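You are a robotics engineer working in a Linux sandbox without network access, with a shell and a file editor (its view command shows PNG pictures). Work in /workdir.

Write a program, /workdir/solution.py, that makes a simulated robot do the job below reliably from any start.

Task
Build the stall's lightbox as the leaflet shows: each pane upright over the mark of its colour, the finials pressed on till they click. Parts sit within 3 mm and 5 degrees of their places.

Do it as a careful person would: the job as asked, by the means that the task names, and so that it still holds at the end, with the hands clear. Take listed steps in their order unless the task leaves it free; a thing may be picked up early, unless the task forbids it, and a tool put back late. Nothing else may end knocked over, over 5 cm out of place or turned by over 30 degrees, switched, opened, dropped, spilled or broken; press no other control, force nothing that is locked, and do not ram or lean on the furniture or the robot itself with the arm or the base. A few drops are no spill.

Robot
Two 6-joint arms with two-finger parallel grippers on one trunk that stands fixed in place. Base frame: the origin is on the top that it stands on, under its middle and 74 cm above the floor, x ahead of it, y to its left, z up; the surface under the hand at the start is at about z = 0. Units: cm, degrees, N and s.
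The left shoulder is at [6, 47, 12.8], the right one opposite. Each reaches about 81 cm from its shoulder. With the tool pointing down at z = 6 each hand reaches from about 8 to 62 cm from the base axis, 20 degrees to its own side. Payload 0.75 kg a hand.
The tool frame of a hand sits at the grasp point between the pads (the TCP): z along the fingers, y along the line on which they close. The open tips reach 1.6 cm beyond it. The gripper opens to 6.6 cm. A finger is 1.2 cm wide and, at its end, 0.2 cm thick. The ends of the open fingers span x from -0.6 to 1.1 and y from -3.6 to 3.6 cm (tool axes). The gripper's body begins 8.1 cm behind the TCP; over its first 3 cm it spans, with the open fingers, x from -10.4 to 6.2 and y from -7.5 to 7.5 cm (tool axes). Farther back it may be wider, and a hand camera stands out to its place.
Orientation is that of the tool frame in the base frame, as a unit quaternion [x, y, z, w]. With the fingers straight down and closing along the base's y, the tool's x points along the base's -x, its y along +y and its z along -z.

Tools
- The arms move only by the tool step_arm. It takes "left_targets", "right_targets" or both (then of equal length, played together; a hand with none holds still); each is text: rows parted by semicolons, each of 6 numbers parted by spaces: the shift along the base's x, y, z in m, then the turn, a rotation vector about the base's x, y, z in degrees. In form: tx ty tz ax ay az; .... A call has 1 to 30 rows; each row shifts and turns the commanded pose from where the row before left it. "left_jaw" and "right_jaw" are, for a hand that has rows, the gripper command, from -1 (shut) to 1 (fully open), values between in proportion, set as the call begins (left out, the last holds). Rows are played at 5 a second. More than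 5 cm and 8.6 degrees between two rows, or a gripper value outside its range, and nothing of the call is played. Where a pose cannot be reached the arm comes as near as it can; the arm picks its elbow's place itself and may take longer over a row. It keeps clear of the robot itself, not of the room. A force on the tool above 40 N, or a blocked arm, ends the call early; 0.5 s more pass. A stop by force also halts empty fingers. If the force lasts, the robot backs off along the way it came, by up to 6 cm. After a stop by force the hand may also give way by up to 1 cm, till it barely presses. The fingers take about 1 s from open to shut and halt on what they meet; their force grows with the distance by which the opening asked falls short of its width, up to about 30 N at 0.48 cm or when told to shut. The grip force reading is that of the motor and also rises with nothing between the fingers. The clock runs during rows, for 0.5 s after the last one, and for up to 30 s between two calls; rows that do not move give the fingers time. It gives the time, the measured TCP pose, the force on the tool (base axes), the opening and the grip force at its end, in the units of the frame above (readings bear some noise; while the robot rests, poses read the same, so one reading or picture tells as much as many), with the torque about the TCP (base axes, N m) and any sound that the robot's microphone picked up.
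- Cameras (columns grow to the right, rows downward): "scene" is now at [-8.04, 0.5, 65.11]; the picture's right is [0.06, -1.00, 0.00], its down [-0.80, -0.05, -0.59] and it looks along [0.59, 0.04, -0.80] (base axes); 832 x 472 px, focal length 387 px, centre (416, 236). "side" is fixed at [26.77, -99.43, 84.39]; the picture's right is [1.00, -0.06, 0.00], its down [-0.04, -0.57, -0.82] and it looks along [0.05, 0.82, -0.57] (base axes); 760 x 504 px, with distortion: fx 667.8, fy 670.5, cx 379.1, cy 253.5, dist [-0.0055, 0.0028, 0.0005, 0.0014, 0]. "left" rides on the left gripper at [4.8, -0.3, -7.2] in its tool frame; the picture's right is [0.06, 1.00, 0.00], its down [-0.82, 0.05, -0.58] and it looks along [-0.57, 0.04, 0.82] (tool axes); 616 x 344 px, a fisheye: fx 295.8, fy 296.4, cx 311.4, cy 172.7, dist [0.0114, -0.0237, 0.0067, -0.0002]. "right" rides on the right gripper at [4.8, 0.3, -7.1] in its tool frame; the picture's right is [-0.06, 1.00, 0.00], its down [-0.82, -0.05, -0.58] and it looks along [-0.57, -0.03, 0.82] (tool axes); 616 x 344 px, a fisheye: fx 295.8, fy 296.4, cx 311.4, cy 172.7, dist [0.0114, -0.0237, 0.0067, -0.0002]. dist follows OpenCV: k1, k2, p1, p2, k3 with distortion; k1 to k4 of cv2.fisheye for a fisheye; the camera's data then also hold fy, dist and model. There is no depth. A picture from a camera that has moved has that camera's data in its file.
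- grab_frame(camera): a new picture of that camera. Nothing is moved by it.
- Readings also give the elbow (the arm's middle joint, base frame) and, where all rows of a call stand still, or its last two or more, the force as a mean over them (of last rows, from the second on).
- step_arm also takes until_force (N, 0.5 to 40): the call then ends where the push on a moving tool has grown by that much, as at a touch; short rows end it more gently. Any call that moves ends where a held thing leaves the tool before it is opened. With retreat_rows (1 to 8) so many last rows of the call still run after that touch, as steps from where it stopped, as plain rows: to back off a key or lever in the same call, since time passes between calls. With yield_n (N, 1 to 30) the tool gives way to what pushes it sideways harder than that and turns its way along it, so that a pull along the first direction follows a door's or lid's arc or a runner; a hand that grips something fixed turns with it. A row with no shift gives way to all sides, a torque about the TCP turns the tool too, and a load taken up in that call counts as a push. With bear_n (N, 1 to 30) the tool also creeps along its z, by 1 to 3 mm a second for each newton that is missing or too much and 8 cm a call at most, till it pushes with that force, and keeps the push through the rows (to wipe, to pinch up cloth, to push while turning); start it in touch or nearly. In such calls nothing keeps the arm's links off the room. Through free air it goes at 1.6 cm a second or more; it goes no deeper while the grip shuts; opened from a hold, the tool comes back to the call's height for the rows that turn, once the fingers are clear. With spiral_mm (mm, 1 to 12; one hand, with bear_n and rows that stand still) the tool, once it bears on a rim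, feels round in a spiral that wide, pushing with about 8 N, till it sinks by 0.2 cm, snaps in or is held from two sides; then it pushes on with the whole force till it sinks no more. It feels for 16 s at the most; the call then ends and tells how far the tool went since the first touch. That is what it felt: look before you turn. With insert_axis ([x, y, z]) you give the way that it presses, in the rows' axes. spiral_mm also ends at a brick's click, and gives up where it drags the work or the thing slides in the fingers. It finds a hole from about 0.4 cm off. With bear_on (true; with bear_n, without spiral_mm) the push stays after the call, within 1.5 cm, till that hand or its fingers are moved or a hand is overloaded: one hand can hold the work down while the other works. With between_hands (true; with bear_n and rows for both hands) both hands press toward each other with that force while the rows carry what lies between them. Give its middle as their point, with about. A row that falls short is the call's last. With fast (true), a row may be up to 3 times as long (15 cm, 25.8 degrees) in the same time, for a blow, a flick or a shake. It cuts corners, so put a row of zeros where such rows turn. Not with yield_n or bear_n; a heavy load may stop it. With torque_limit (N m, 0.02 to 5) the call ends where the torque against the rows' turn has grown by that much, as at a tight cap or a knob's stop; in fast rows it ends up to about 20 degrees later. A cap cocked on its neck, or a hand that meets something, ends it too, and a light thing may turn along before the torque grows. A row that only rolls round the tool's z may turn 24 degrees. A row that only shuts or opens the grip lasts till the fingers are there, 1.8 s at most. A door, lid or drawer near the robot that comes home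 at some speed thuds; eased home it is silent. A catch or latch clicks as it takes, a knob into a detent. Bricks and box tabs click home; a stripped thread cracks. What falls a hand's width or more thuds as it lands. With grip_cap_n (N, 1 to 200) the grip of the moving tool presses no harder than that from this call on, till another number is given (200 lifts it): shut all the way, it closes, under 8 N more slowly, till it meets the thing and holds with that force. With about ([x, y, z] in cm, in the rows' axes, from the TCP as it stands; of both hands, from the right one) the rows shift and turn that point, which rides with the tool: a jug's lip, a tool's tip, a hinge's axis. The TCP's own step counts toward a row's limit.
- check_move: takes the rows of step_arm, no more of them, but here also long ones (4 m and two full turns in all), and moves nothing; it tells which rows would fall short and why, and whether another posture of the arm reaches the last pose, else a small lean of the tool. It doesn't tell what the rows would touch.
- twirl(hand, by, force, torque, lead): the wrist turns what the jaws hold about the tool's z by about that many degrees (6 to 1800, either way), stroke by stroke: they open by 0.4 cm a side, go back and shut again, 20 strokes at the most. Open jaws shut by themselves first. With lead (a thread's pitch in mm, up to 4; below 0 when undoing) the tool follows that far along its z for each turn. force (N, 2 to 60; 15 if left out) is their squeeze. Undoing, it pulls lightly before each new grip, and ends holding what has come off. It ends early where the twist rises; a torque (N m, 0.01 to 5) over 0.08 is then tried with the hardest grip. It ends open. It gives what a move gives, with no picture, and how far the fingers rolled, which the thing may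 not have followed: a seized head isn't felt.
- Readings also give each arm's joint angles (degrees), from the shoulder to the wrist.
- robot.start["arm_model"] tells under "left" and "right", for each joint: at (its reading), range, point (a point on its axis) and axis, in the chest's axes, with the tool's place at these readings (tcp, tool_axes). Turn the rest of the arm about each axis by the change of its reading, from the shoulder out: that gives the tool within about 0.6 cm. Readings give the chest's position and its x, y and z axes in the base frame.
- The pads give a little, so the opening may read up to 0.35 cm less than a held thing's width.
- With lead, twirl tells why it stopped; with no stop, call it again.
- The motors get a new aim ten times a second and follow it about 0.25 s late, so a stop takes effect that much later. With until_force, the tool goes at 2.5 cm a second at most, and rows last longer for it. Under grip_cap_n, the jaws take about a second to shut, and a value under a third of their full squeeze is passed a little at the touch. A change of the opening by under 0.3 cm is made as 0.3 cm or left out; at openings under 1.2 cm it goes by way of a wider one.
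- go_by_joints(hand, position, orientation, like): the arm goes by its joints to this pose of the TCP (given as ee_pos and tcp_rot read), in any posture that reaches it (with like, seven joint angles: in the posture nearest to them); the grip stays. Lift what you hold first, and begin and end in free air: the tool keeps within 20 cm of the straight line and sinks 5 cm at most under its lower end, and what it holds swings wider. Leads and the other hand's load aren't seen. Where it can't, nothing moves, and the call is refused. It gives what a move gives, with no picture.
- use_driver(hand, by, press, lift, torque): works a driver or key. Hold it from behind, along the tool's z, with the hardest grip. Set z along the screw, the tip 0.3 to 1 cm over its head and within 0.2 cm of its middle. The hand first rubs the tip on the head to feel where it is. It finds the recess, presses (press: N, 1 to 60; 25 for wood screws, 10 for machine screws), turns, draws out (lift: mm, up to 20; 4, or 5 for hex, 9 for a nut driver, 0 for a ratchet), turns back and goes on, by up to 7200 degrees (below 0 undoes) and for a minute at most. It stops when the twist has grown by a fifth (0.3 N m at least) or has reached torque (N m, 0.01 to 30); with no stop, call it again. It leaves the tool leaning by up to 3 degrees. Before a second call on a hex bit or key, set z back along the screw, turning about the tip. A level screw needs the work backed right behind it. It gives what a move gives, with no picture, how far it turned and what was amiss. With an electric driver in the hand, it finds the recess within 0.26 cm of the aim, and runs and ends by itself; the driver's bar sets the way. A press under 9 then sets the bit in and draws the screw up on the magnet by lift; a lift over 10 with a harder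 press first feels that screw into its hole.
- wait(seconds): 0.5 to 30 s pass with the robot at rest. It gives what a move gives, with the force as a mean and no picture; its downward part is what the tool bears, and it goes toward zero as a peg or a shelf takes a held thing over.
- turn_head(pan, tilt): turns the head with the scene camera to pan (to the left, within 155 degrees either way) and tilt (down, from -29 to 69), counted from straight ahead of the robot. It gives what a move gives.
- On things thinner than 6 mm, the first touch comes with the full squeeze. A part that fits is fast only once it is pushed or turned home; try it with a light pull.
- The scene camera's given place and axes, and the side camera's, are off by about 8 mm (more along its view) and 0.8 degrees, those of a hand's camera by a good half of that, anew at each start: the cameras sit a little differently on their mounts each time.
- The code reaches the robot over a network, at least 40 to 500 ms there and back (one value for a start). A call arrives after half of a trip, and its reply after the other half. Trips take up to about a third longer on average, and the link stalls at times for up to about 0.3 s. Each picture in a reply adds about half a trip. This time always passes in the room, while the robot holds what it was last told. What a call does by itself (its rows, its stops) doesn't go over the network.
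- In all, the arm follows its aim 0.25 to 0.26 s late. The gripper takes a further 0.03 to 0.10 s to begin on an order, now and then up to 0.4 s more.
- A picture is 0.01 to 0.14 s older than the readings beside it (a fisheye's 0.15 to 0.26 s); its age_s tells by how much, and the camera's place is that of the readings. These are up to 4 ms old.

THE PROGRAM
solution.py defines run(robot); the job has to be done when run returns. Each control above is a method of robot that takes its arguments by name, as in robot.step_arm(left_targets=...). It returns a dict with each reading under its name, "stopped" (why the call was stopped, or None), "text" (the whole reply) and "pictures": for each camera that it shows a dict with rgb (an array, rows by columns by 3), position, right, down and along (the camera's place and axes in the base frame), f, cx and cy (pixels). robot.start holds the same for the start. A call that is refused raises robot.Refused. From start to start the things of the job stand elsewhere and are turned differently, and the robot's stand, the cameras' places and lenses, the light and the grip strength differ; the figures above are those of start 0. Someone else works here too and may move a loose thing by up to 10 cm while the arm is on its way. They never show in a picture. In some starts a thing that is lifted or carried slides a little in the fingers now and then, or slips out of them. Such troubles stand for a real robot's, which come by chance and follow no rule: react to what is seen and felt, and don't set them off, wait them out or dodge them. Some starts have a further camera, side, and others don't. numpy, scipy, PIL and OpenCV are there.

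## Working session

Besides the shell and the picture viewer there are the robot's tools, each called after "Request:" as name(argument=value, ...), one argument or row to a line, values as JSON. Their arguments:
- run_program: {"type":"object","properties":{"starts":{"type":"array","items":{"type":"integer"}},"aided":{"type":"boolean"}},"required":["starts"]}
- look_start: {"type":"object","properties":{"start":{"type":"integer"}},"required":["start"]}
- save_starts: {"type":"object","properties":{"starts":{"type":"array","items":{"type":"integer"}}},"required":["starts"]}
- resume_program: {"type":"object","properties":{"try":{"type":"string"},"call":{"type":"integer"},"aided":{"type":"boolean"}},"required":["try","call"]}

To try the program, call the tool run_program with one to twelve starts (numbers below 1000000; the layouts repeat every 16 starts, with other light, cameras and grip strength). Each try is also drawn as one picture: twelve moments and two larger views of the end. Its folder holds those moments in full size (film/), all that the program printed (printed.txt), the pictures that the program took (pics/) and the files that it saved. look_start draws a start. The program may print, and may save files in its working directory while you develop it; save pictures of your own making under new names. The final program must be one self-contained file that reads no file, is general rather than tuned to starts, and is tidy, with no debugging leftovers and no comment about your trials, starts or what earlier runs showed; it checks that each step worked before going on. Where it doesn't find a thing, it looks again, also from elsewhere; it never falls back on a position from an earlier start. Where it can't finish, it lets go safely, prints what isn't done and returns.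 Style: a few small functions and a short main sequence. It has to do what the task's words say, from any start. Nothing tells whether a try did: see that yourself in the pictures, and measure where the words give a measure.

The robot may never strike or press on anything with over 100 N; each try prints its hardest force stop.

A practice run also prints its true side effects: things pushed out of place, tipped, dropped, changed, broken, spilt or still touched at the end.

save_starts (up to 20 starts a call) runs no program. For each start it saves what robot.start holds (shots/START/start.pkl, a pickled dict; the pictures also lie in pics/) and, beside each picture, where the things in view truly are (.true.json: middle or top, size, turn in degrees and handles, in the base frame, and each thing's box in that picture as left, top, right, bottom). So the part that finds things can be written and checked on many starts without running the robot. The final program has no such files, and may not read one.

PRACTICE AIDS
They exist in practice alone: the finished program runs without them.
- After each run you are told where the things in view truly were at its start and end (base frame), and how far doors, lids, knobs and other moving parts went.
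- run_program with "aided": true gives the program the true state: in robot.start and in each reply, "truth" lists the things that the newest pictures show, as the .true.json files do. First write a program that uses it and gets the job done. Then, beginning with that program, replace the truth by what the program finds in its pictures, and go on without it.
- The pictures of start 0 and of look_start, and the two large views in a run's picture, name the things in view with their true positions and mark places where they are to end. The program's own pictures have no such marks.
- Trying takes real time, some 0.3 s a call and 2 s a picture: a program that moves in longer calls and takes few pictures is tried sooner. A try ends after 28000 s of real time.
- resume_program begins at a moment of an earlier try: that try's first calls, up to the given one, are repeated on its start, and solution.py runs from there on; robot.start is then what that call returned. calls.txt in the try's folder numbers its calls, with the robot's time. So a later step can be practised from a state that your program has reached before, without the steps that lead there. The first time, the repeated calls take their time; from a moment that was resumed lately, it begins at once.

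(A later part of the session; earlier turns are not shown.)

```bash
cd /workdir && cat src/e_bench.py src/f_survey.py
```

```text
# ---------------------------------------------------------------- the workbench

MARGIN = 2.5


class Bench:
    """Both arms and all that is known of the things round them."""

    def __init__(self, robot):
        self.robot = robot
        self.arms = [Arm(robot, name) for name in SIDES]
        self.arms[0].partner, self.arms[1].partner = self.arms[::-1]
        self.plinth, self.parts, self.lost, self.fixtures = Plinth(), [], [], [UNKNOWN]
        self.head = np.eye(4)
        self.random = np.random.default_rng(0)

    def body(self, arm, q=None):
        """The arm's spheres as rows of x, y, z and radius."""
        centres, radii = arm.balls(arm.q if q is None else q)
        return np.c_[centres.reshape(-1, 3), np.tile(radii, len(centres))]

    def building(self, *but):
        return Building([part for part in self.parts if part.placed and part not in but])

    def loose(self):
        return [part for part in self.parts if not part.placed]

    def obstacles(self, *but):
        parts = [box for part in self.parts if part not in but for box in part.boxes()]
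        return FLOOR + FURNITURE + [(self.arms[0].foot() @ MAST[0], MAST[1])] + self.fixtures + parts

    def room(self, arm, postures, boxes, gap=None, load=None, balls=None, margin=0.0):
        """For each posture, the distance from the arm and its load to the nearest box or sphere.

        The margin swells all of the arm but its fingers.
        """
        if len(postures) > 60:
            return np.concatenate([self.room(arm, postures[k:k + 60], boxes, gap, load, balls, margin)
                                   for k in range(0, len(postures), 60)])
        centres, radii = arm.balls(postures, gap, load)
        radii = radii + margin * (radii >= 1.5)
        free = box_distance(centres, boxes).min(2)
        if balls is not None:
            free = np.minimum(free, (cdist(centres.reshape(-1, 3), balls[:, :3]) - balls[:, 3] - 1.5).min(1).reshape(free.shape))
        return (free - radii).min(1)

    def apart(self, arm, postures, other_postures, gap):
        """The least distance between the arm and its partner, each in any of its postures."""
        (a, radii), (b, _) = arm.balls(postures, gap), arm.partner.balls(other_postures, gap)
        return min((cdist(p, r) - radii - radii[:, None]).min() for p in a for r in b)

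    def route(self, arm, goal):
        """Corners of a way from the arm's aim to a posture that keeps clear of everything, or None."""
        if slack(goal) < 0:
            return None
        boxes, balls = self.obstacles(arm.held), self.body(arm.partner)
        load = arm.held.balls(arm.grip) if arm.held else None
        ends = np.array([arm.aim, goal])
        at_ends, tips = self.room(arm, ends, boxes, load=load, balls=balls), arm.tool(ends)[:, :3, 3]

        def free(a, b):
            way = np.linspace(a, b, int((np.abs(b - a) * [1, 1, 1, 0.4, 0.4, 0.25]).sum() / 3) + 3)
            if slack(way).min() < min(slack(a), slack(b), 0) - 0.5:
                return False
            for part in (way[len(way) // 2::5], way):
                near_end = at_ends - 0.3 + 0.2 * cdist(arm.tool(part)[:, :3, 3], tips)
                if (self.room(arm, part, boxes, load=load, balls=balls) < np.minimum(near_end.min(1), MARGIN)).any():
                    return False
            return True

        def length(way):
            return (np.abs(np.diff(way, axis=0)) * [1, 1, 1, 0.6, 0.6, 0.6]).max(1).sum()

        if free(*ends):
            return [goal]
        trees = [[ends[:1]], [ends[1:]]]
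        for attempt in range(500):
            own, far = trees[attempt % 2], trees[1 - attempt % 2]
            way = own[self.random.integers(len(own)) // 2]
            toward = way[-1] + self.random.uniform(0, 0.7) * (far[0][0] - way[-1]) * self.random.uniform(0, 1, 6)
            via = toward + self.random.normal([0, -5, 0, 0, 0, 0], [7, 9, 12, 10, 12, 10]) * self.random.uniform(0.4, 2)
            via = np.clip(via, JOINT_RANGE[:, 0] + [3, 3, 12, 3, 3, 3], JOINT_RANGE[:, 1] - 3)
            if free(way[-1], via):
                own.append(np.vstack([way, via]))
                for back in sorted(far, key=lambda w: length(np.vstack([w, via])))[:3]:
                    if free(via, back[-1]):
                        whole = list(np.vstack([own[-1], back[::-1]])[::1 - 2 * (attempt % 2)])
                        for k in range(len(whole) - 2, 0, -1):
                            if free(whole[k - 1], whole[k + 1]):
                                del whole[k]
                        return whole[1:]
        return None

    def make_way(self, arm, postures):
        """Parks the other arm if it stands near any of these postures."""
        load = arm.held.balls(arm.grip) if arm.held else None
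        if self.room(arm, postures, [block(1, 1, -99, -98)], OPEN, load, self.body(arm.partner)).min() < 2:
            self.park(arm.partner)

    def travel(self, arm, goal, **options):
        way = self.route(arm, goal)
        if way is None and not arm.partner.held and not self.parked(arm.partner):
            self.park(arm.partner)
            way = self.route(arm, goal)
        if way is None:
            raise Trouble('no free way for the %s arm' % arm.name)
        arm.follow(way, **options)

    def rest_posture(self, arm):
        return joints(arm.side, shift(30, 47 * arm.side, 28) @ DOWN)

    def parked(self, arm):
        return np.abs(arm.aim - self.rest_posture(arm)).max() < 2

    def park(self, arm):
        if not self.parked(arm):
            way = self.route(arm, self.rest_posture(arm))
            if way is None:
                raise Trouble('the %s arm cannot get clear' % arm.name)
            arm.follow(way, opening=None if arm.held else OPEN)

    def look(self, arm):
        """A picture of the arm's camera."""
        picture = self.robot.grab_frame(camera=arm.name)['pictures'][arm.name]
        view = View(picture, arm.tool() @ arm.mount(), np.r_[[0.25] * 3, [0.6] * 3], arm)
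        view.balls = self.body(arm.partner)
        view.cover_fingers(arm.mount(), arm.gap)
        if arm.gap > OPEN - 0.2:
            arm.open_view = copy.copy(view)
        return view

    def align(self, view):
        """Shifts a view till what has been built stands out best in it."""
        building, loose = self.building(), self.loose()
        if sum(len(points) for points, _, _ in outline(view, building, loose)) > 60:
            search([view], building, loose, np.eye(3, 6) * 0.35, (0.4, 0.25))
            view.pose = inv(building.pose) @ view.pose

    def visible(self, arm, postures, points, boxes):
        """Which share of the points the camera of an open hand would see from each posture."""
        view, shares = copy.copy(arm.open_view), []
        view.balls = self.body(arm.partner)
        for view.pose in arm.tool(postures) @ arm.mount():
            shares.append(view.shows(points, boxes).mean())
        return np.array(shares)

    def overview(self):
        """A picture of the scene camera, its pose fitted to the plinth once that is known."""
        picture = self.robot.grab_frame(camera='scene')['pictures']['scene']
        view = View(picture, self.head @ camera_pose(picture), np.r_[0.8, 0.8, 0.8, 0.8, 0.8, 0.8])
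        view.balls = np.vstack([self.body(arm) for arm in self.arms])
        return view

    def viewpoints(self, arm, target, distances, elevations, aside=10):
        """Postures in which the arm's camera looks at a point and the arm is clear of things."""
        stands = np.array([turn(0, -90 - e) @ shift(z=-d) @ turn(2, roll) @ turn(0, -aside)
                           for e in elevations for d in distances for roll in range(0, 360, 45)])
        cameras = shift(*target) @ turn(2, np.arange(0, 360, 12.0))[:, None] @ stands
        q = arm.posture(cameras.reshape(-1, 4, 4) @ inv(arm.mount()))
        q = q[slack(q) > 4]
        return q[self.room(arm, q, self.obstacles(), OPEN) > 2] if len(q) else q

    def look_at(self, points, direction, distances, arms):
        """A picture of these points from about this direction, by the one of these arms that sees them best."""
        target, boxes = points.mean(0), [box for part in self.parts for box in part.boxes()]
        elevations, options = np.minimum(90 - angle(direction, Z) + np.array([-12, 0, 12]), 85), []
        for arm in (arm for arm in arms if not arm.held):
            q = self.viewpoints(arm, target, distances, elevations, 14)
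            rays = (arm.tool(q) @ arm.mount())[:, :3, 3] - target
            cost = (norm(rays, axis=1) / 15 + angle(rays, direction) / 25 + 2 / slack(q) + np.abs(q - arm.aim).max(1) / 200
                    - 4 * self.visible(arm, q, points, boxes) + self.random.uniform(0, 0.3, len(q)))
            options += [(c, arm, posture) for c, posture in zip(cost, q)]
        for _, arm, posture in sorted(options, key=lambda option: option[0])[:6]:
            with contextlib.suppress(Trouble):
                self.make_way(arm, posture[None])
                self.travel(arm, posture, opening=OPEN)
                return self.look(arm)
        raise Trouble('no camera gets a view of the spot')

    def inspect(self, points, direction, distances):
        """A list with a picture of these points, its pose fitted to what has been built; empty if none is to be had."""
        try:
            view = self.look_at(points, direction, distances, self.arms)
        except Trouble:
            return []
        self.align(view)
        adjust([view], [self.building()], self.loose())
        return [view]


# ---------------------------------------------------------------- finding things

def patches(view, paint, z, step=0.25, extent=(30, 60)):
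    """Connected patches of a paint, as seen on level z: an array of x and y for each, largest first."""
    cells = grid(step, *extent, 0) + [0, 0, z]
    pixels = view.pixels(cells)
    mask = (sample(view.painted(paint), pixels) > 0.5) & view.frames(pixels)
    count, labels = cv2.connectedComponents(np.uint8(mask).reshape(2 * int(extent[0] / step) + 1, -1))
    return sorted((cells[labels.ravel() == k, :2] for k in range(1, count)), key=len, reverse=True)


def square_pose(patch):
    """Pose of the smallest rectangle round a patch, turned by at most 45 degrees."""
    centre, _, yaw = cv2.minAreaRect(np.float32(patch))
    return shift(*centre) @ turn(2, (yaw + 45) % 90 - 45)


def find_plinth(bench):
    """Sets the plinth's frame from a scene picture; False if that does not show it."""
    view = bench.overview()
    view.pose, view.spread = shift(-35) @ view.pose, np.full(6, 1e-4)
    candidates = []
    for patch in patches(view, 'red', PLINTH_TOP)[:5]:
        plinth = Plinth()
        plinth.pose, plinth.spread = square_pose(patch), np.r_[2, 2, 2, 0.01, 0.01, 5]
        search([view], plinth, [], np.vstack([np.diag([1.2, 1.2, 0, 0, 0, 2]), np.r_[1.5 * view.pose[:3, 2], 0, 0, 0]]), (0.5, 0.3, 0.25))
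        adjust([view], [plinth], reaches=(3, 2))
        candidates.append(plinth)
    best = max(candidates, key=lambda p: p.support, default=None)
    if best is None or best.fit < 0.4:
        return False
    bench.head = inv(best.pose) @ shift(-35)
    # What lifts the plinth off the table is the camera's error along its view, which the arms do not share.
    for arm in bench.arms:
        arm.base = inv(shift(*-view.pose[:3, 2] * best.pose[2, 3] / view.pose[2, 2]) @ best.pose) @ shift(-35)
    return True


def sight_plinth(bench, view):
    """Keeps a camera pose that was fitted to the plinth, for the calibration of its arm."""
    if bench.plinth.support > 60 and bench.plinth.fit > 0.6:
        view.arm.sightings.append((view.arm.q, view.pose, view.doubt))
        calibrate(view.arm)
        return True
    return False


def sight_fingers(arm, view):
    own = copy.copy(view)
    own.pose, own.spread, own.balls, own.fingers = np.eye(4), np.full(6, 1e-4), np.zeros((0, 4)), 0 * view.fingers
    tips = Fingertips(inv(arm.nominal_mount), arm.gap)
    search([own], tips, [], np.diag([0.5, 0.5, 1, 0, 0, 0]), (0.3, 0.2, 0.12))
    adjust([own], [tips], reaches=(8, 4, 2))
    if tips.fit > 0.7:
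        arm.finger_sightings = [(tips.pose, tips.doubt)]


def calibrate_on_plinth(bench, arm):
    """Shows the plinth to the arm's camera from postures that differ widely, and returns these views."""
    options = bench.viewpoints(arm, (0, 0, PLINTH_TOP), (26, 29, 32), (45, 55, 65, 75), 14)
    options = options[bench.room(arm, options, FLOOR, balls=bench.body(arm.partner)) > 5]
    been, views = [arm.aim], []
    for _ in range(8):
        apart = cdist(options * [2, 1, 1, 1, 1, 1], np.array(been) * [2, 1, 1, 1, 1, 1])
        been.append(options[(np.minimum(apart.min(1), 70) - 0.3 * apart[:, -1]).argmax() if been[1:] else apart.argmin()])
        bench.travel(arm, been[-1])
        view = bench.look(arm)
        seems = Plinth()
        search([view], seems, [], np.diag([1.5, 1.5, 0, 0, 0, 2]), (0.5, 0.4, 0.3))
        view.pose, view.spread = inv(seems.pose) @ view.pose, np.r_[1, 1, 1, 3, 3, 3]
        adjust([view], [bench.plinth], reaches=(8, 5, 3, 2))
        sight_fingers(arm, view)
        if sight_plinth(bench, view):
            views.append(view)
        if len(views) >= 4 and arm.finger_sightings:
            return views
    raise Trouble('the %s camera could not be calibrated' % arm.name)


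def tour(bench):
    """Pictures of all the room in which parts may lie."""
    views = []
    for side in (1, -1):
        for x, y, z, slant in ((-13, 10, 1, 0.3), (-12, 27, 1, 0.3), (3, 28, 2, 0.2), (4, 26, 7, 0.9)):
            direction = np.array([-slant, 0, 1]) + bench.random.normal(0, 0.1, 3)
            with contextlib.suppress(Trouble):
                views.append(bench.look_at(grid(4, 8, 12, 0) + [x, side * y, z], direction, (27, 32)))
    for arm in bench.arms:
        bench.park(arm)
    return views + [bench.overview()]


def read_marks(views):
    """The colour of the mark on each side of the plinth."""
    seen = []
    for Q in QUARTERS:
        points = apply(Q, grid(1, 0, 2, 0) + [6.59, 0, PLINTH_TOP])
        seen.append(np.median(np.vstack([sample(v.rgb, v.pixels(points))[v.shows(points)] for v in views]), axis=0))
    return min(itertools.permutations(COLOURS),
               key=lambda order: norm(np.diff(np.log(np.divide(seen, [PAINTS[colour][1][2] for colour in order])))))


# Points in a part that show one paint from most sides; the first is looked for first.
SIGNS = {
    'roof': [((0, 0, 4.2), 'brass')] + [((x, y, 0.6), 'red') for x in (-6.6, 0, 6.6) for y in (-6.6, 6.6)],
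    'pane': [((0, y, z), None) for z in (11.9, 7, 2.6) for y in (-4.6, 4.6)],
    'post': [((x, x, z), 'wood') for z in (8, 4, 13) for x in (-0.5, 0.5)] + [((0, 0, 15), 'brass')],
    'candle': [((0, 0, 5.5), 'flame')],
    'finial': [((0, 0, 1.2), 'brass')],
}
# Points beside a part that do not show that paint.
BESIDE = {
    'roof': [(x, y, 0.6) for x, y in ((-9, 0), (9, 0), (0, -9), (0, 9))],
    'pane': [(0, y, z) for y, z in ((-6, 11), (6, 11), (-6, 5), (6, 5), (-3, 13.7), (3, 13.7))],
    'post': [(x, y, 8) for x, y in ((-2, 0), (2, 0), (0, -2), (0, 2))],
    'candle': [(x, y, 5.5) for x, y in ((-1.5, 0), (1.5, 0), (0, -1.5), (0, 1.5))],
    'finial': [(0, -2, 1.2), (0, 2, 1.2), (0, 0, -1), (0, 0, 3.4)],
}
KIT = [('roof', None, 1)] + [('pane', colour, 1) for colour in COLOURS] + [('post', None, 4), ('finial', None, 4), ('candle', None, 1)]
SURE, LIKELY = 0.78, 0.6


def merit(part):
    return part.standing + part.fit / 2


def lying(kind):
    return shift(z=WIDTH[kind] / 2) @ turn(1, 90)


def ground(points):
    """The height of the table, the board or the plinth under each point."""
    x, y = np.abs(points[:, :2]).T
    return np.select([np.maximum(x, y) < PLINTH_HALF, (x < BOARD_HALF[0]) & (y < BOARD_HALF[1])], [PLINTH_TOP, BOARD_TOP])


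def paint_at(views, points, paint):
    """How well the views that frame each point agree that it has this paint."""
    total, count = 0, 2
    for view in views:
        pixels = view.pixels(points)
        weight = view.frames(pixels)
        total, count = total + weight * sample(view.painted(paint, 1.5), pixels), count + weight
    return total / count


def sharpest(views, points, boxes, count=5):
    """The views that show these points largest."""
    size = [view.shows(points, boxes).mean() * view.focal[0] / norm(points.mean(0) - view.eye) for view in views]
    return [views[k] for k in np.argsort(size)[::-1][:count] if size[k] > 0]


def without(view, boxes):
    """The view with these boxes masked out."""
    view = copy.copy(view)
    view.fingers = view.fingers.copy()
    for T, half in boxes:
        corners = cuboid((T, half + 0.3))
        if angle(corners - view.eye, view.pose[:3, 2]).max() < 75:
            cv2.fillConvexPoly(view.fingers, cv2.convexHull(np.int32(view.pixels(corners))), 1)
    return view


def hunches(views, kind, colour, others):
    """Where the paint suggests such a part: for each of the likeliest spots, the poses that it may have there."""
    signs = [(np.array(point, float), paint or colour) for point, paint in SIGNS[kind]]
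    cells, poses = grid(0.5, 27, 52, 0) - 6 * X, []
    cells = cells[box_distance(cells + 2 * Z, FURNITURE[1:]).min(1) > 0.5]
    cells[:, 2] = ground(cells)
    taken = [box for other in others for box in other.boxes()]
    views = [without(view, taken) for view in views]
    for attitude in [np.eye(4)] + [lying(kind)] * (kind != 'roof'):
        anchor = apply(attitude, signs[0][0])
        spots = cells[box_distance(cells + anchor[2] * Z, taken).min(1) > 0.4]
        spots = spots[np.argsort(-paint_at(views, spots + anchor[2] * Z, signs[0][1]))[:800]]
        yaws = np.arange(0, 360, 15.0 if signs[1:] else 30.0 if attitude[2, 2] < 0.5 else 360)
        poses.append((nudge(np.c_[spots, 0 * spots])[:, None] @ turn(2, yaws) @ shift(*-anchor[:2]) @ attitude).reshape(-1, 4, 4))
    poses = np.vstack(poses)
    score = np.mean([paint_at(views, apply(poses, [point])[:, 0], paint) for point, paint in signs], axis=0)
    score -= 0.7 * np.mean([paint_at(views, apply(poses, [point])[:, 0], signs[len(signs) // 2][1]) for point in BESIDE[kind]], axis=0)
    middles = apply(poses, [np.mean([point for point, _ in signs], axis=0)])[:, 0]
    score[box_distance(middles * [1, 1, 0] + 2 * Z, FURNITURE[1:]).min(1) < 1] = 0
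    for _ in range(4):
        best = score.argmax()
        if score[best] < 0.05:
            return
        yield poses[best]
        score[norm(middles - middles[best], axis=1) < 1.8] = 0


def variants(kind, pose):
    """Poses that are easily taken for this one."""
    if kind in ('roof', 'pane'):
        return [pose]
    if kind == 'post':
        return pose @ turn(2, np.arange(-30, 60, 15.0))
    sign = np.array(SIGNS[kind][0][0], float)
    spot = apply(pose, sign)[None] * [1, 1, 0]
    spot = shift(*spot[0, :2], ground(spot)[0])
    lies = turn(2, np.arange(0, 360, 30.0)) @ shift(-sign[2]) @ lying(kind)
    return spot @ np.vstack([lies, [np.eye(4)]])


def swings(part, sizes):
    """Shifts of these sizes along x, y and z, and turns round them about the part's middle."""
    lever = part.pose[:3, 3] - part.boxes()[0][0][:3, 3]
    return np.block([[np.eye(3), np.zeros((3, 3))], [np.cross(np.radians(np.eye(3)), lever), np.eye(3)]]) * np.c_[sizes]


def pin_down(views, kind, colour, pose, others):
    """The part that fits the views best near this pose; `standing` tells how well it stands out."""
    trials = [Part(kind, T, colour) for T in variants(kind, pose)]
    corners = np.vstack([cuboid(box) for box in trials[-1].boxes()])
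    views = sharpest(views, corners, [box for other in others for box in other.boxes()])
    shifts = nudge(np.pad(grid(0.25, 1, 1, 0), ((0, 0), (0, 3))))
    for part in trials:
        scores = contrast(views, part, others, shifts @ part.pose, 0.3)
        part.pose, part.standing = shifts[scores.argmax()] @ part.pose, scores.max()
    trials = sorted(trials, key=lambda part: -part.standing)[:3]
    for part in trials:
        tilt = 7 if kind == 'candle' else 3
        part.spread = np.r_[0.4, 0.4, 0.2 if kind in ('candle', 'roof') else 0.06, tilt, tilt, 10]
        search(views, part, others, swings(part, part.spread), (0.5, 0.3, 0.2))
        adjust([copy.copy(view) for view in views], [part], others, (4, 2))
        part.standing = contrast(views, part, others, part.pose[None], 0.3)[0]
    return max(trials, key=merit)


def find(views, kind, colour, others):
    """The likeliest part of this kind that is not among the others, or None."""
    found = []
    for pose in hunches(views, kind, colour, others):
        part = pin_down(views, kind, colour, pose, others)
        if box_distance(part.boxes()[0][0][:3, 3], [box for other in others for box in other.boxes()]).min() > 0.15:
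            found.append(part)
            if merit(part) > SURE:
                break
    return max(found, key=merit, default=None)


def stripes(view, post, others):
    """For each face of a post: 1 if the view shows a groove's brass floor on it, -1 if it shows none, else 0."""
    verdicts, boxes = np.zeros(4), [box for other in others for box in other.boxes()]
    heights = np.arange(3.5, 14, 0.5)
    spine = apply(post.pose, np.outer(heights, Z))
    if norm(spine.mean(0) - view.eye) > 32 or view.shows(spine, boxes).mean() < 0.3:
        return verdicts
    seems = Part('post', post.pose)
    search([view], seems, others, np.diag([0.3, 0.3, 0, 0, 0, 0]), (0.4, 0.25))
    for k, face in enumerate(seems.pose @ QUARTERS):
        points = apply(face, [[0.8, y, z] for z in heights for y in np.linspace(-0.6, 0.6, 9)])
        rows = view.shows(points, boxes).reshape(-1, 9).all(1)
        if abs(heading(apply(inv(face), view.eye))) < 25 and rows.sum() > 4:
            rgb = sample(view.rgb, view.pixels(points)).reshape(-1, 9, 3)[rows] + 0.02
            blue = np.median(np.log(rgb[..., 2] / rgb[..., 0]), axis=0)
            dip = min(blue[:2].max(), blue[-2:].max()) - blue[3:6].min()
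            verdicts[k] = 1 * (dip > 0.45) - 1 * (dip < 0.15)
    return verdicts


def find_grooves(bench, views, post):
    """Looks at a post's faces till it is known which two have the grooves, and turns its frame to match."""
    others = [bench.plinth] + [part for part in bench.parts if part is not post]
    for attempt in range(6):
        post.pose = pin_down(views, 'post', None, post.pose, others).pose
        verdicts = sum(stripes(view, post, others) for view in views)
        verdicts = np.sign(verdicts - np.roll(verdicts, 2))
        if verdicts.all():
            post.pose = post.pose @ QUARTERS[(verdicts + np.roll(verdicts, -1)).argmax()]
            post.examined = True
            return
        faces = (post.pose @ QUARTERS)[verdicts == 0]
        face = faces[np.argmax(faces[:, :3, 0] @ unit(np.array([-20, 0, 40]) - post.pose[:3, 3]) + attempt * bench.random.random(len(faces)))]
        aside = 0.25 * np.sign(face[0, 1]) * (-1) ** (attempt + 1)
        with contextlib.suppress(Trouble):
            views.append(bench.look_at(apply(face, grid(1, 0, 0, 4) + [1, 0, 10]), face[:3, :3] @ [1, aside, 0.8], (17, 21, 25)))
    raise Trouble('the grooves of a post cannot be made out')


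def take_stock(bench):
    """Looks for the parts whose whereabouts are not known."""
    def missing():
        return [(kind, colour) for kind, colour, count in KIT
                for _ in range(count - sum((part.kind, part.colour) == (kind, colour) for part in bench.parts))]

    views = tour(bench) if missing() else []
    for kind, colour in missing():
        others = [bench.plinth] + bench.parts
        part = find(views, kind, colour, others)
        if part and merit(part) < SURE:
            with contextlib.suppress(Trouble):
                views.append(bench.look_at(cuboid(part.boxes()[0]), np.array([-0.7, 0, 1]), (24, 29)))
            part = find(views, kind, colour, others)
        if part and merit(part) > LIKELY:
            bench.parts.append(part)
    if missing():
        raise Trouble('the %s cannot be found' % Part(missing()[0][0], None, missing()[0][1]))
    if bench.fixtures[0] is UNKNOWN:
        bench.fixtures = [(part.pose @ HOLDERS[part.kind][0], HOLDERS[part.kind][1]) for part in bench.parts if part.kind in HOLDERS]
    for post in [part for part in bench.parts if part.kind == 'post' and not part.examined]:
        find_grooves(bench, views, post)
```

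```bash
cd /workdir && cat src/g_plan.py src/h_handle.py src/i_main.py
```

```text
# ---------------------------------------------------------------- choosing a hand and a grasp

def grasps(points, azimuths, tilts, depth, cost, skews=(0,)):
    """Tool poses in a part's frame that pinch it at these points, and what it costs to place it so.

    A skewed grasp serves only to move a part that lies in a tight spot.
    """
    rows = list(itertools.product(points, skews, azimuths, tilts))
    return (np.array([shift(*p) @ turn(0, s) @ turn(2, a) @ turn(1, t) @ DOWN @ shift(-PAD, 0, -depth) for p, s, a, t in rows]),
            np.array([np.inf if s else cost(p, abs(t)) for p, s, _, t in rows]))


def up_to(limit):
    return range(-limit, limit + 1, 10)


ROUND = range(0, 360, 20)
GRASPS = {
    'candle': grasps([(0, 0, 3)], ROUND, up_to(70), 0.3, lambda p, t: t / 40),
    'post': grasps([(0, 0, z) for z in (5, 7, 9, 11, 13)], range(0, 360, 90), up_to(90), 0.3, lambda p, t: p[2] / 8 + t / 80),
    'pane': grasps([(0, y, z) for y in (-3.2, -1.6, 0, 1.6, 3.2) for z in (10, 11.3)], (90, 270), up_to(80), 0.2,
                   lambda p, t: abs(p[1]) / 5 + t / 60),
    'roof': grasps([(0, 0, 4.3)], ROUND, up_to(40), 0.6, lambda p, t: t / 20),
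    'finial': grasps([(0, 0, 1.2)], (0, 180), up_to(140), 1.1, lambda p, t: abs(t - 50) / 40 + max(t - 90, 0), (0, -25, 25, 90)),
}
ASTRIDE, STRADDLE = grasps([(0, 0, 2.3)], ROUND, up_to(30), 1.65, lambda p, t: t / 15), 0.8
# For each kind: the opening to reach for it, the turns that leave it the same,
# and how far over its joint it arrives.
OPENING = {'candle': 6.2, 'post': 3.4, 'pane': 2.2, 'roof': 4.6, 'finial': 3.2}
SYMMETRY = {'candle': ROUND, 'post': (0,), 'pane': (0, 180), 'roof': range(0, 360, 90), 'finial': ROUND}
HOVER = {'candle': 1.5, 'post': 1.5, 'pane': PIN + 1, 'roof': 1.5, 'finial': 1.5}
BACK, LIFT, LET_GO = shift(z=-6), shift(z=3.5), 1.4
DETOUR = 1.5

# A place for a part: `entry` is how far over it the part first meets what takes it, and
# `corners` are the posts that it goes onto or between.
Place = collections.namedtuple('Place', 'kind colour pose entry corners')
# `early` is how far over the goal a pane is let go, to slide down its grooves. Without a place, the
# part is only set down at the goal. With `giver`, a grasp and a pose, the other hand brings it first.
Plan = collections.namedtuple('Plan', 'cost arm part grasp place goal early giver', defaults=(0, None))
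NO_PLAN = Plan(np.inf, *[None] * 5)


def rate(bench, arm, part, stations, gaps):
    """The cost of each row of tool poses that one arm is to pass through; infinite where it cannot."""
    q = arm.posture(np.stack(stations, 1))
    spare = slack(q).min(1)
    cost = np.where((spare > 2.5) & (np.abs(np.diff(q, axis=1)).max((1, 2)) < 45), 4 / spare, np.inf)
    boxes, tightest = bench.obstacles(part), np.full(len(q), 9.0)
    for k, gap in enumerate(gaps):
        good = np.flatnonzero(np.isfinite(cost))
        if len(good):
            floor, room = (bench.room(arm, q[good, k], some, gap, margin=0.6) for some in (FLOOR, boxes[len(FLOOR):]))
            cost[good[(room <= 0) | (floor < -0.1)]] = np.inf
            tightest[good] = np.minimum(tightest[good], np.abs(room))
    return cost + 1 / (tightest + 0.4)


def rate_picks(bench, arm, part, poses, grasp):
    """The cost of each grasp with which the arm may take the part at each of these poses: (poses, grasps)."""
    clear = (box_distance(apply(grasp, HAND_BALLS[:, :3]), BLOCKS[part.kind]).min(2) - HAND_BALLS[:, 3]).min(1) > 0.5
    at = (np.array(poses)[:, None] @ grasp).reshape(-1, 4, 4)
    cost = rate(bench, arm, part, [at, at @ BACK, LIFT @ at], (OPENING[part.kind], OPEN, WIDTH[part.kind]))
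    return np.where(clear, cost.reshape(len(poses), -1), np.inf)


def holds(bench, arm, part):
    """The grasps with which the arm has the part or may take it, and what each costs."""
    if arm.held:
        return inv(arm.grip)[None], np.zeros(1)
    grasp, cost = GRASPS[part.kind]
    return grasp, rate_picks(bench, arm, part, [part.pose], grasp)[0] + np.isinf(cost) + (np.inf if arm.partner.held else 0)


def placings(bench, arm, part, places, grasp, cost):
    """For each grasp, the best plan to bring the part, held so, into one of the places."""
    width, options, costs = WIDTH[part.kind], [], []
    for place in places:
        for spin, early in itertools.product(SYMMETRY[part.kind], (0, 1, 2, 3) if part.kind == 'pane' else (0,)):
            at = place.pose @ turn(2, spin) @ grasp
            heights = (place.entry + HOVER[part.kind], early, (place.entry + early) / 2)
            costs.append(cost + early / 2 + rate(bench, arm, part, [shift(z=z) @ at for z in heights] + [shift(z=early) @ at @ BACK],
                                                 (width, width + LET_GO, width, width + LET_GO)))
            options.append((place, place.pose @ turn(2, spin), early))
    return [Plan(c.min(), arm, part, G, *options[c.argmin()]) for G, c in zip(grasp, np.transpose(costs))]


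def handover(bench, part, grasp, pick_costs, endings):
    """The best plan in which one hand takes the part and passes it to the hand that places it."""
    taker, balls = endings[0].arm, hand_balls(OPENING[part.kind])
    giver, middle = taker.partner, BLOCKS[part.kind][0][0]
    meetings = np.array([shift(x, y, z) @ turn(2, yaw) @ turn(0, lean) @ inv(middle) for x in (-16, -8) for y in (-12, 0, 12)
                         for z in (20, 28) for yaw in range(0, 360, 30) for lean in (-40, 0, 40)])
    meetings = meetings[box_distance(apply(meetings, part.balls(np.eye(4))[:, :3]), bench.obstacles(part)).min((1, 2)) > 4]
    pairs = []
    for ending in sorted(endings, key=lambda plan: plan.cost)[:30]:
        for k in np.argsort(pick_costs)[:150]:
            apart = (cdist(apply(grasp[k], balls[:, :3]), apply(ending.grasp, balls[:, :3])) - balls[:, 3] - balls[:, 3:]).min()
            if apart > 1 and np.isfinite(ending.cost + pick_costs[k]):
                pairs.append((ending.cost + pick_costs[k] + 1 / apart, k, ending))
    best = NO_PLAN
    for cost, k, ending in sorted(pairs, key=lambda pair: pair[0])[:25]:
        hands = ((giver, meetings @ grasp[k]), (taker, meetings @ ending.grasp))
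        total = cost + DETOUR + sum(rate(bench, arm, part, [at, at @ BACK], (OPEN, OPEN)) - 0.3 for arm, at in hands)
        for m in np.argsort(total)[:5]:
            q = [arm.posture(np.array([at[m], at[m] @ BACK])) for arm, at in hands]
            if total[m] < best.cost and bench.apart(giver, *q, OPENING[part.kind]) > 0.8:
                best = ending._replace(cost=total[m], part=part, giver=(grasp[k], meetings[m]))
    return best


def set_down(bench, part, starts, endings):
    """The best plan to set the part down on a free spot from which it can be placed."""
    upright = part.origin[2, 2] > 0.7 and part.kind not in HOLDERS
    level = shift(z=BOARD_TOP) @ (np.eye(4) if upright else lying(part.kind))
    spots = np.array([shift(x, y) @ turn(2, yaw) @ level for x in (-13, -6, 1) for y in range(-24, 25, 6) for yaw in range(0, 360, 30)])
    reach = norm(part.balls(np.eye(4))[:, :2], axis=1).max() + 3.5
    spots = spots[box_distance(spots[:, :3, 3] + Z, bench.obstacles(part)[len(FLOOR):]).min(1) > reach]
    best = NO_PLAN
    if len(spots):
        there = {arm: rate_picks(bench, arm, part, spots, GRASPS[part.kind][0]) for arm in bench.arms}
        onward = np.min([(there[arm] + [plan.cost for plan in endings[arm]]).min(1) for arm in bench.arms], axis=0)
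        for arm, (grasp, cost) in starts.items():
            total = cost + (rate_picks(bench, arm, part, spots, grasp) if arm.held else there[arm]) + onward[:, None] + DETOUR
            s, g = np.unravel_index(total.argmin(), total.shape)
            if total[s, g] < best.cost:
                best = Plan(total[s, g], arm, part, grasp[g], None, spots[s])
    return best


def choose(bench, places):
    """The best plan that takes a part to one of these places, or nearer to it."""
    parts = [arm.held for arm in bench.arms if arm.held] or [part for part in bench.parts if not part.placed]
    options, cases, known = [NO_PLAN], [], {}
    for part in parts:
        own = [place for place in places if (place.kind, place.colour) == (part.kind, part.colour)]
        if not own:
            continue
        if part.colour not in known:
            known[part.colour] = {arm: placings(bench, arm, part, own, *GRASPS[part.kind]) for arm in bench.arms}
        starts, endings = {arm: holds(bench, arm, part) for arm in bench.arms}, known[part.colour]
        cases.append((part, starts, endings))
        for arm, (grasp, cost) in starts.items():
            plans = placings(bench, arm, part, own, grasp, cost) if arm.held else endings[arm]
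            options += [plan._replace(cost=plan.cost + extra, part=part) for plan, extra in zip(plans, cost)]
    for part, starts, endings in cases:
        if min(plan.cost for plan in options) > min(plan.cost for arm in bench.arms for plan in endings[arm]) + DETOUR + 1:
            if part.kind in HOLDERS:
                options += [handover(bench, part, *starts[arm.partner], endings[arm]) for arm in bench.arms]
            if part.kind not in HOLDERS or part.kind == 'post' and np.isinf([plan.cost for plan in options]).all():
                options.append(set_down(bench, part, starts, endings))
    best = min(options, key=lambda plan: plan.cost)
    if not np.isfinite(best.cost):
        raise Trouble('no hand can bring a %s to its place' % places[0].kind)
    return best


# ---------------------------------------------------------------- taking and placing a part

FIXED = np.full(6, 1e-4)


def slips(arm, part):
    """Likely moves of a held part: it can slide between the pads, and swing about the line on which they close."""
    tool = arm.tool()
    swing = np.r_[np.cross(np.radians(tool[:3, 1]), part.pose[:3, 3] - tool[:3, 3]), tool[:3, 1]]
    return np.vstack([np.c_[(tool[:3, :3] * [0.6, 0.25, 0.6]).T, np.zeros((3, 3))], 7 * swing])


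def lose(bench, part, what):
    """Forgets where a part is, so that it is looked for anew."""
    bench.parts.remove(part)
    raise Trouble('the %s %s' % (part, what))


def sight(bench, arm, part):
    """Fits a part to a new picture of the camera whose hand is to take it."""
    giver, others = arm.partner, [bench.plinth] + [other for other in bench.parts if other is not part]
    views = [bench.look(arm)]
    if giver.held is part:
        views.append(bench.overview())
        adjust(views[1:], [bench.plinth], bench.parts)
    for view in views:
        view.spread = FIXED
    if part.kind == 'finial' and part.pose[2, 3] < EAVES:
        part.pose = pin_down(views, part.kind, None, part.pose, others).pose
    search(views, part, others, slips(giver, part) if giver.held is part else np.diag([0.5, 0.5, 0.05, 0, 0, 3]))
    part.spread = np.r_[0.3, 0.3, 0.1, 1, 1, 3]
    adjust(views, [part], others)
    made_out = part.fit > 0.45 and part.support > 15
    if giver.held is part:
        if not made_out:
            raise Trouble('the %s cannot be made out in the fingers' % part)
        giver.grip = inv(giver.tool()) @ part.pose
    elif not made_out:
        lose(bench, part, 'is not where it was')


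def gripping(arm):
    return abs(arm.gap - WIDTH[arm.held.kind] + 0.1) < min(0.6, 0.5 * WIDTH[arm.held.kind])


def check_grip(bench, arm):
    if not gripping(arm):
        part, arm.held = arm.held, None
        if arm.partner.held is part:
            raise Trouble('the other hand missed the %s' % part)
        lose(bench, part, 'is not in the fingers')


def differ(A, B, distance, degrees):
    v = gap_between(A, B)
    return norm(v[:3]) > distance or norm(v[3:]) > degrees


def seize(bench, arm, part, grasp):
    """Closes the fingers on a part that is loose, or held out by the other hand."""
    expected = part.pose @ grasp
    bench.travel(arm, arm.posture(expected @ BACK), opening=OPEN)
    sight(bench, arm, part)
    at = part.pose @ grasp
    if differ(expected, at, 2, 20):
        raise Trouble('the %s is not quite where it seemed to be' % part)
    arm.creep(at @ shift(z=-3), opening=OPENING[part.kind])
    arm.creep(at @ shift(z=-0.8))
    arm.settle(at, within=0.12)
    arm.jaws(0)
    # The fingers centre the part and square it to their pads.
    slip = unnudge(inv(arm.tool()) @ part.pose @ grasp) * [1, 0, 1, 0, 1, 0]
    arm.held, arm.grip = part, nudge(slip) @ inv(grasp)
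    check_grip(bench, arm)


def lift(bench, arm):
    """Raises the held part till it is clear of what it stood on or in."""
    start = arm.tool()
    for height in np.arange(1, 15) * 1.2:
        balls = arm.held.balls(arm.held.pose)
        if (box_distance(balls[:, :3], bench.obstacles(arm.held)).min(1) - balls[:, 3]).min() > 0.6:
            return
        arm.creep(shift(z=height) @ start, learn=0.3)


def pick(bench, arm, part, grasp):
    at = part.pose @ grasp
    bench.make_way(arm, arm.posture(np.array([at @ BACK, at, LIFT @ at])))
    seize(bench, arm, part, grasp)
    part.origin = part.pose
    arm.creep(LIFT @ arm.tool())
    lift(bench, arm)
    check_grip(bench, arm)


def carry(bench, arm, pose, *later):
    """Brings the held part to a pose, with the other arm clear of that and of the later ones."""
    postures = arm.posture(np.array([pose, *later]) @ inv(arm.grip))
    bench.make_way(arm, postures)
    bench.travel(arm, postures[0])
    check_grip(bench, arm)


def fetch(bench, plan):
    """Gets the part into the hand that is to place it."""
    first, grasp = (plan.arm.partner, plan.giver[0]) if plan.giver else (plan.arm, plan.grasp)
    if not first.held:
        pick(bench, first, plan.part, grasp)
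    if plan.giver:
        carry(bench, first, plan.giver[1])
        seize(bench, plan.arm, plan.part, plan.grasp)
        let_go(first)
        check_grip(bench, plan.arm)


class Watch:
    """The free arm's camera, looking at a joint from two sides while the other arm works on it."""

    def __init__(self, bench, plan):
        self.bench, self.part, self.arm, self.free = bench, plan.part, plan.arm, plan.arm.partner
        self.anchor, self.slipped = None, False
        arm, free, entry = self.arm, self.free, plan.place.entry
        half, top = BLOCKS[self.part.kind][0][1], max(T[2, 3] + size[2] for T, size in BLOCKS[self.part.kind]) - 0.5
        foot = np.array([[x, y, 0.2] for x in (-half[0], half[0]) for y in (-half[1], half[1])])
        joint = apply(shift(z=entry) @ plan.goal, np.vstack([foot, foot + 1.5 * Z]))
        around = np.vstack([apply(shift(z=entry) @ plan.goal, foot * 0.7 + top * Z), joint[:4] * [1.3, 1.3, 0] + 4 * Z])
        target, at = joint.mean(0), shift(z=plan.early) @ plan.goal @ inv(arm.grip)
        sweep = np.vstack([bench.body(arm), bench.body(arm, arm.posture(np.array([at, at @ BACK])))])
        best = 35 if target[2] < 10 else 14
        q = bench.viewpoints(free, target, (15, 19, 24, 30), best + np.array([-12, 0, 12, 26]), 12)
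        q = q[bench.room(free, q, bench.obstacles(), OPEN, balls=sweep) > 1]
        if not len(q):
            raise Trouble('the place of the %s cannot be seen' % self.part)
        rays, boxes = (free.tool(q) @ free.mount())[:, :3, 3] - target, bench.obstacles(self.part)
        cost = (norm(rays, axis=1) / 15 + 2 / slack(q) + np.abs(np.degrees(np.arcsin(unit(rays)[:, 2])) - best) / 35
                - 3 * bench.visible(free, q, joint, boxes) - bench.visible(free, q, around, boxes))
        level = unit(rays[:, :2])
        self.postures, self.pairs = q, cost + cost[:, None] + 3 * (level @ level.T) ** 4 + cdist(q, q, 'chebyshev') / 150
        self.move_on(self.pairs.min(1) + np.abs(q - free.aim).max(1) / 300)

    def move_on(self, costs):
        """Takes the camera to the cheapest station that it can get to."""
        for k in np.argsort(costs)[:12]:
            way = self.bench.route(self.free, self.postures[k])
            if way is not None:
                self.station = k
                return self.free.follow(way, opening=OPEN)
            self.pairs[:, k] += 1
        raise Trouble('the place of the %s cannot be seen' % self.part)

    def views(self):
        bench, arm = self.bench, self.arm
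        first, then = bench.look(self.free), arm.tool()
        self.move_on(self.pairs[self.station])
        views = [first, bench.look(self.free)]
        if arm.held:
            first.carried = {arm.held: arm.tool() @ inv(then)}
        return views + ([] if self.part.kind == 'pane' else [bench.look(arm)])

    def measure(self):
        """Fits the part and the cameras to new pictures; False if the part is not made out."""
        bench, part = self.bench, self.part
        self.seen = views = self.views()
        for view in views:
            bench.align(view)
        ways = slips(self.arm, part) if self.arm.held else swings(part, [0.2, 0.2, 0.6, 2, 2, 1])
        near = copy.copy(part)
        others = [other for other in bench.parts if other is not part]
        self.slipped = search(views, part, others, ways) > search(views, near, others, ways / 4) + 0.025
        if not self.slipped:
            part.pose = near.pose
        rise, spin = 0.3 if self.slipped or self.anchor is None else 0.12, 0.5 if part.kind == 'post' else 2
        part.spread = np.r_[0.3, 0.3, rise, 2, 2, spin]
        adjust(views, [bench.building(), part], bench.loose(), (6, 4, 2))
        return part.fit > 0.4 and part.support > 20

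    def measure_load(self):
        """Measures the grip. Unless the part has slipped, this starts from the first result, so that errors do not add up."""
        arm = self.arm
        check_grip(self.bench, arm)
        arm.grip = arm.grip if self.anchor is None else self.anchor
        if not (self.measure() or self.measure()):
            raise Trouble('the %s cannot be made out in the fingers' % self.part)
        arm.grip = inv(arm.tool()) @ arm.held.pose
        if self.slipped or self.anchor is None:
            self.anchor = arm.grip


def pin_tops(poses):
    return np.array([apply(T, [0, 0, TENON + POST_BODY + 1]) @ [1, 1j, 0] for T in poses])


def leaning(bench, plan):
    """The goal, moved along with the tops of the posts that take the part."""
    if not plan.place.corners:
        return plan.goal
    should = pin_tops([CORNERS[k] for k in plan.place.corners])
    are = pin_tops([bench.posts[k].pose for k in plan.place.corners])
    spin = np.angle(((are - are.mean()) * (should - should.mean()).conj()).sum(), deg=True)
    off = are.mean() - should.mean()
    return moved(plan.goal, [off.real, off.imag, 0, 0, 0, spin])


def splay(bench, plan):
    """How far the two posts of a pane stand wider apart at their tops than they should."""
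    a, b = pin_tops([bench.posts[k].pose for k in plan.place.corners])
    return abs(a - b) - 2 * PITCH


def enter(bench, plan, watch):
    """Touches down lightly, a little elsewhere each time, till the part sinks into its joint."""
    arm, hover, misses = plan.arm, HOVER[plan.part.kind], 0
    for _ in range(16):
        watch.measure_load()
        mouth = shift(z=plan.place.entry) @ leaning(bench, plan)
        off = gap_between(mouth, arm.held.pose)
        near = norm(off[:2]) < 0.5 and norm(off[3:5]) < (12 if plan.part.kind == 'finial' and off[2] < 0 else 3.5)
        if near and off[2] < -0.35:
            return
        if differ(plan.grasp, inv(arm.grip), 1, 15):
            raise Trouble('the %s has shifted in the fingers' % plan.part)
        if off[2] < (0.2 if near else hover - 0.8):
            arm.creep(shift(z=(0.4 if near else hover - 0.5) - off[2]) @ arm.tool(), learn=0)
        if not near or off[2] > 1:
            arm.settle(shift(z=hover - 0.6) @ mouth @ inv(arm.grip), arm.grip, 0.15)
            arm.creep(shift(z=0.5) @ mouth @ inv(arm.grip))
            continue
        aside = 0.05 * np.sqrt(max(misses - 1, 0)) * np.array([np.cos(2.4 * misses), np.sin(2.4 * misses)])
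        over = shift(*aside, 0.25) @ mouth @ inv(arm.grip)
        arm.settle(over, arm.grip)
        arm.creep(shift(z=-0.95) @ over, learn=0)
        if arm.tool()[2, 3] > over[2, 3] - 0.5:
            arm.creep(shift(z=0.7) @ arm.tool(), learn=0)
        misses += 1
    raise Trouble('the %s does not go in' % plan.part)


def slide(plan, start, end, goal):
    """Moves a part that is in its joint from one height over its goal to another, in short steps; returns where it got to."""
    for height in np.linspace(start, end, int(abs(end - start) / 1.1) + 2)[1:]:
        plan.arm.creep(shift(z=height) @ goal @ inv(plan.arm.grip), learn=0.5 * (height > 0))
        reached = plan.part.pose[2, 3] - goal[2, 3]
        if reached > height + 1.2:
            break
    return reached


def insert(bench, plan, watch):
    """Gets the part into its joint and down it; a pane that spreads its posts has missed a groove."""
    arm, kind, entry = plan.arm, plan.part.kind, plan.place.entry
    for _ in range(4):
        enter(bench, plan, watch)
        goal, height = leaning(bench, plan), entry - 0.7
        if kind == 'pane':
            goal, height = plan.goal, slide(plan, height, 5, plan.goal)
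            watch.measure()
        if kind != 'pane' or splay(bench, plan) < 0.45:
            height = slide(plan, height, plan.early or (0.1 if kind == 'finial' else -0.3), goal)
            if height < plan.early + (0.9 if kind == 'pane' else 0.55):
                return
        slide(plan, height, entry + HOVER[kind], goal)
    raise Trouble('the %s does not go down' % plan.part)


def bear_down(arm):
    """Pushes down harder and harder, keeping the tool over its spot, till something clicks."""
    bias, clicks, spot = arm.bias, arm.clicks, arm.tool()
    for _ in range(16):
        arm.creep(shift(z=arm.tool()[2, 3] - spot[2, 3] - 0.8) @ spot, learn=0.8)
        if arm.clicks > clicks or arm.force[2] > 34:
            break
    arm.bias = bias


def press(bench, part):
    """Sets the nearly shut fingertips astride a finial's point and presses it home."""
    grasp, cost = ASTRIDE
    at = part.pose @ grasp
    costs = [cost + rate(bench, arm, part, [at, shift(z=-0.5) @ at, at @ BACK], (STRADDLE, STRADDLE, OPEN))
             + bench.random.uniform(0, 0.5, len(at)) for arm in bench.arms]
    k, g = np.unravel_index(np.argmin(costs), np.shape(costs))
    arm, point = bench.arms[k], apply(part.pose, 2.3 * Z)
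    bench.make_way(arm, arm.posture(np.array([at[g], at[g] @ BACK])))
    bench.travel(arm, arm.posture(at[g] @ BACK), opening=OPEN)
    sight(bench, arm, part)
    at = shift(*apply(part.pose, 2.3 * Z) - point) @ at[g]
    arm.creep(shift(z=1.8) @ at, opening=STRADDLE)
    arm.settle(shift(z=0.6) @ at)
    arm.creep(at, learn=0)
    bear_down(arm)
    let_go(arm)


def let_go(arm):
    arm.creep(arm.tool(), learn=0)
    arm.jaws(min(OPEN, arm.gap + LET_GO))
    arm.held = None
    arm.creep(arm.tool() @ BACK, learn=0)


def put_down(bench, arm, goal):
    part = arm.held
    carry(bench, arm, LIFT @ goal, goal)
    arm.creep(shift(z=0.7) @ goal @ inv(arm.grip))
    arm.creep(shift(z=-0.2) @ goal @ inv(arm.grip), learn=0)
    let_go(arm)
    part.pose = goal


def put_in(bench, plan):
    """Brings the held part into its place, and makes sure that it sits there."""
    arm, part, place, clicks = plan.arm, plan.part, plan.place, plan.arm.clicks
    carry(bench, arm, shift(z=place.entry + HOVER[part.kind]) @ plan.goal, plan.goal)
    watch = Watch(bench, plan)
    insert(bench, plan, watch)
    let_go(arm)
    part.pose = leaning(bench, plan)
    if not (watch.measure() or watch.measure()):
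        lose(bench, part, 'is not in its place')
    if part.kind == 'finial':
        for _ in range(4):
            if arm.clicks == clicks:
                press(bench, part)
        if arm.clicks == clicks:
            raise Trouble('the finial does not click')
    else:
        off = gap_between(plan.goal, part.pose)
        if norm(off[:2]) > 0.5 or off[2] > 0.4 or norm(off[3:5]) > 4.5:
            raise Trouble('the %s does not sit right' % part)
    part.placed = True
    if part.kind == 'post':
        bench.posts[[np.allclose(T, place.pose) for T in CORNERS].index(True)] = part


# ---------------------------------------------------------------- the job

def get_bearings(bench):
    """Finds the plinth, calibrates both arms on it, and returns the colours of its marks."""
    for arm in bench.arms:
        arm.follow([bench.rest_posture(arm)])
    for pan, tilt in ((0, 55), (15, 50), (-15, 60), (0, 45)):
        bench.robot.turn_head(pan=pan, tilt=tilt)
        if find_plinth(bench):
            break
    else:
        raise Trouble('the plinth cannot be found')
    views = []
    for arm in bench.arms:
        views += calibrate_on_plinth(bench, arm)
        bench.park(arm)
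    return read_marks(views)


def leaflet(marks):
    """The steps in their order; the places of one step may be filled in any order."""
    far_first = (1, 2, 0, 3)
    on_pin = shift(z=TENON + POST_BODY + ROOF_PLATE + 0.2)
    panes = [Place('pane', colour, QUARTERS[k] @ shift(PITCH, 0, PLINTH_TOP), POST_BODY, ((k + 1) % 4, (k + 2) % 4))
             for k, colour in enumerate(marks)]
    return ([[Place('candle', None, shift(z=PLINTH_TOP), 0.8, ())]]
            + [[Place('post', None, CORNERS[k], TENON, ())] for k in far_first]
            + [panes, [Place('roof', None, shift(z=EAVES), PIN, (0, 1, 2, 3))]]
            + [[Place('finial', None, on_pin @ CORNERS[k], PIN - ROOF_PLATE - 0.2, (k,))] for k in far_first])


def recover(bench):
    """Gets the hands clear of things after a setback; a part that is still held stays in its hand."""
    for arm in bench.arms:
        with contextlib.suppress(Trouble):
            if arm.held:
                arm.jaws(0)
                check_grip(bench, arm)
        with contextlib.suppress(Trouble):
            if arm.held and not arm.partner.held:
                lift(bench, arm)
            elif arm.gap < OPEN - 0.2:
                let_go(arm)


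def fill(bench, places):
    """Brings parts into these places, and tries again after each setback."""
    for _ in range(8 + 3 * len(places)):
        try:
            take_stock(bench)
            plan = choose(bench, places)
            fetch(bench, plan)
            if plan.place is None:
                put_down(bench, plan.arm, plan.goal)
                continue
            put_in(bench, plan)
            places = [place for place in places if place is not plan.place]
            if not places:
                return
        except Trouble as trouble:
            print('Setback: %s.' % trouble)
            recover(bench)
    raise Trouble('a %s could not be put in' % places[0].kind)


def stand_back(bench):
    """Puts back what a hand still holds, and parks both arms."""
    for arm in bench.arms:
        with contextlib.suppress(Trouble):
            if arm.held:
                put_down(bench, arm, arm.held.origin)
    for arm in bench.arms:
        with contextlib.suppress(Trouble):
            bench.park(arm)


def run(robot):
    bench = Bench(robot)
    try:
        for places in leaflet(get_bearings(bench)):
            fill(bench, places)
        print('The lightbox is built.')
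    except Trouble as trouble:
        done = collections.Counter(part.kind for part in bench.parts if part.placed)
        todo = collections.Counter(kind for kind, _, count in KIT for _ in range(count)) - done
        print('Gave up: %s. Not in place: %s.' % (trouble, ', '.join('%d x %s' % (n, kind) for kind, n in todo.items())))
    stand_back(bench)
```

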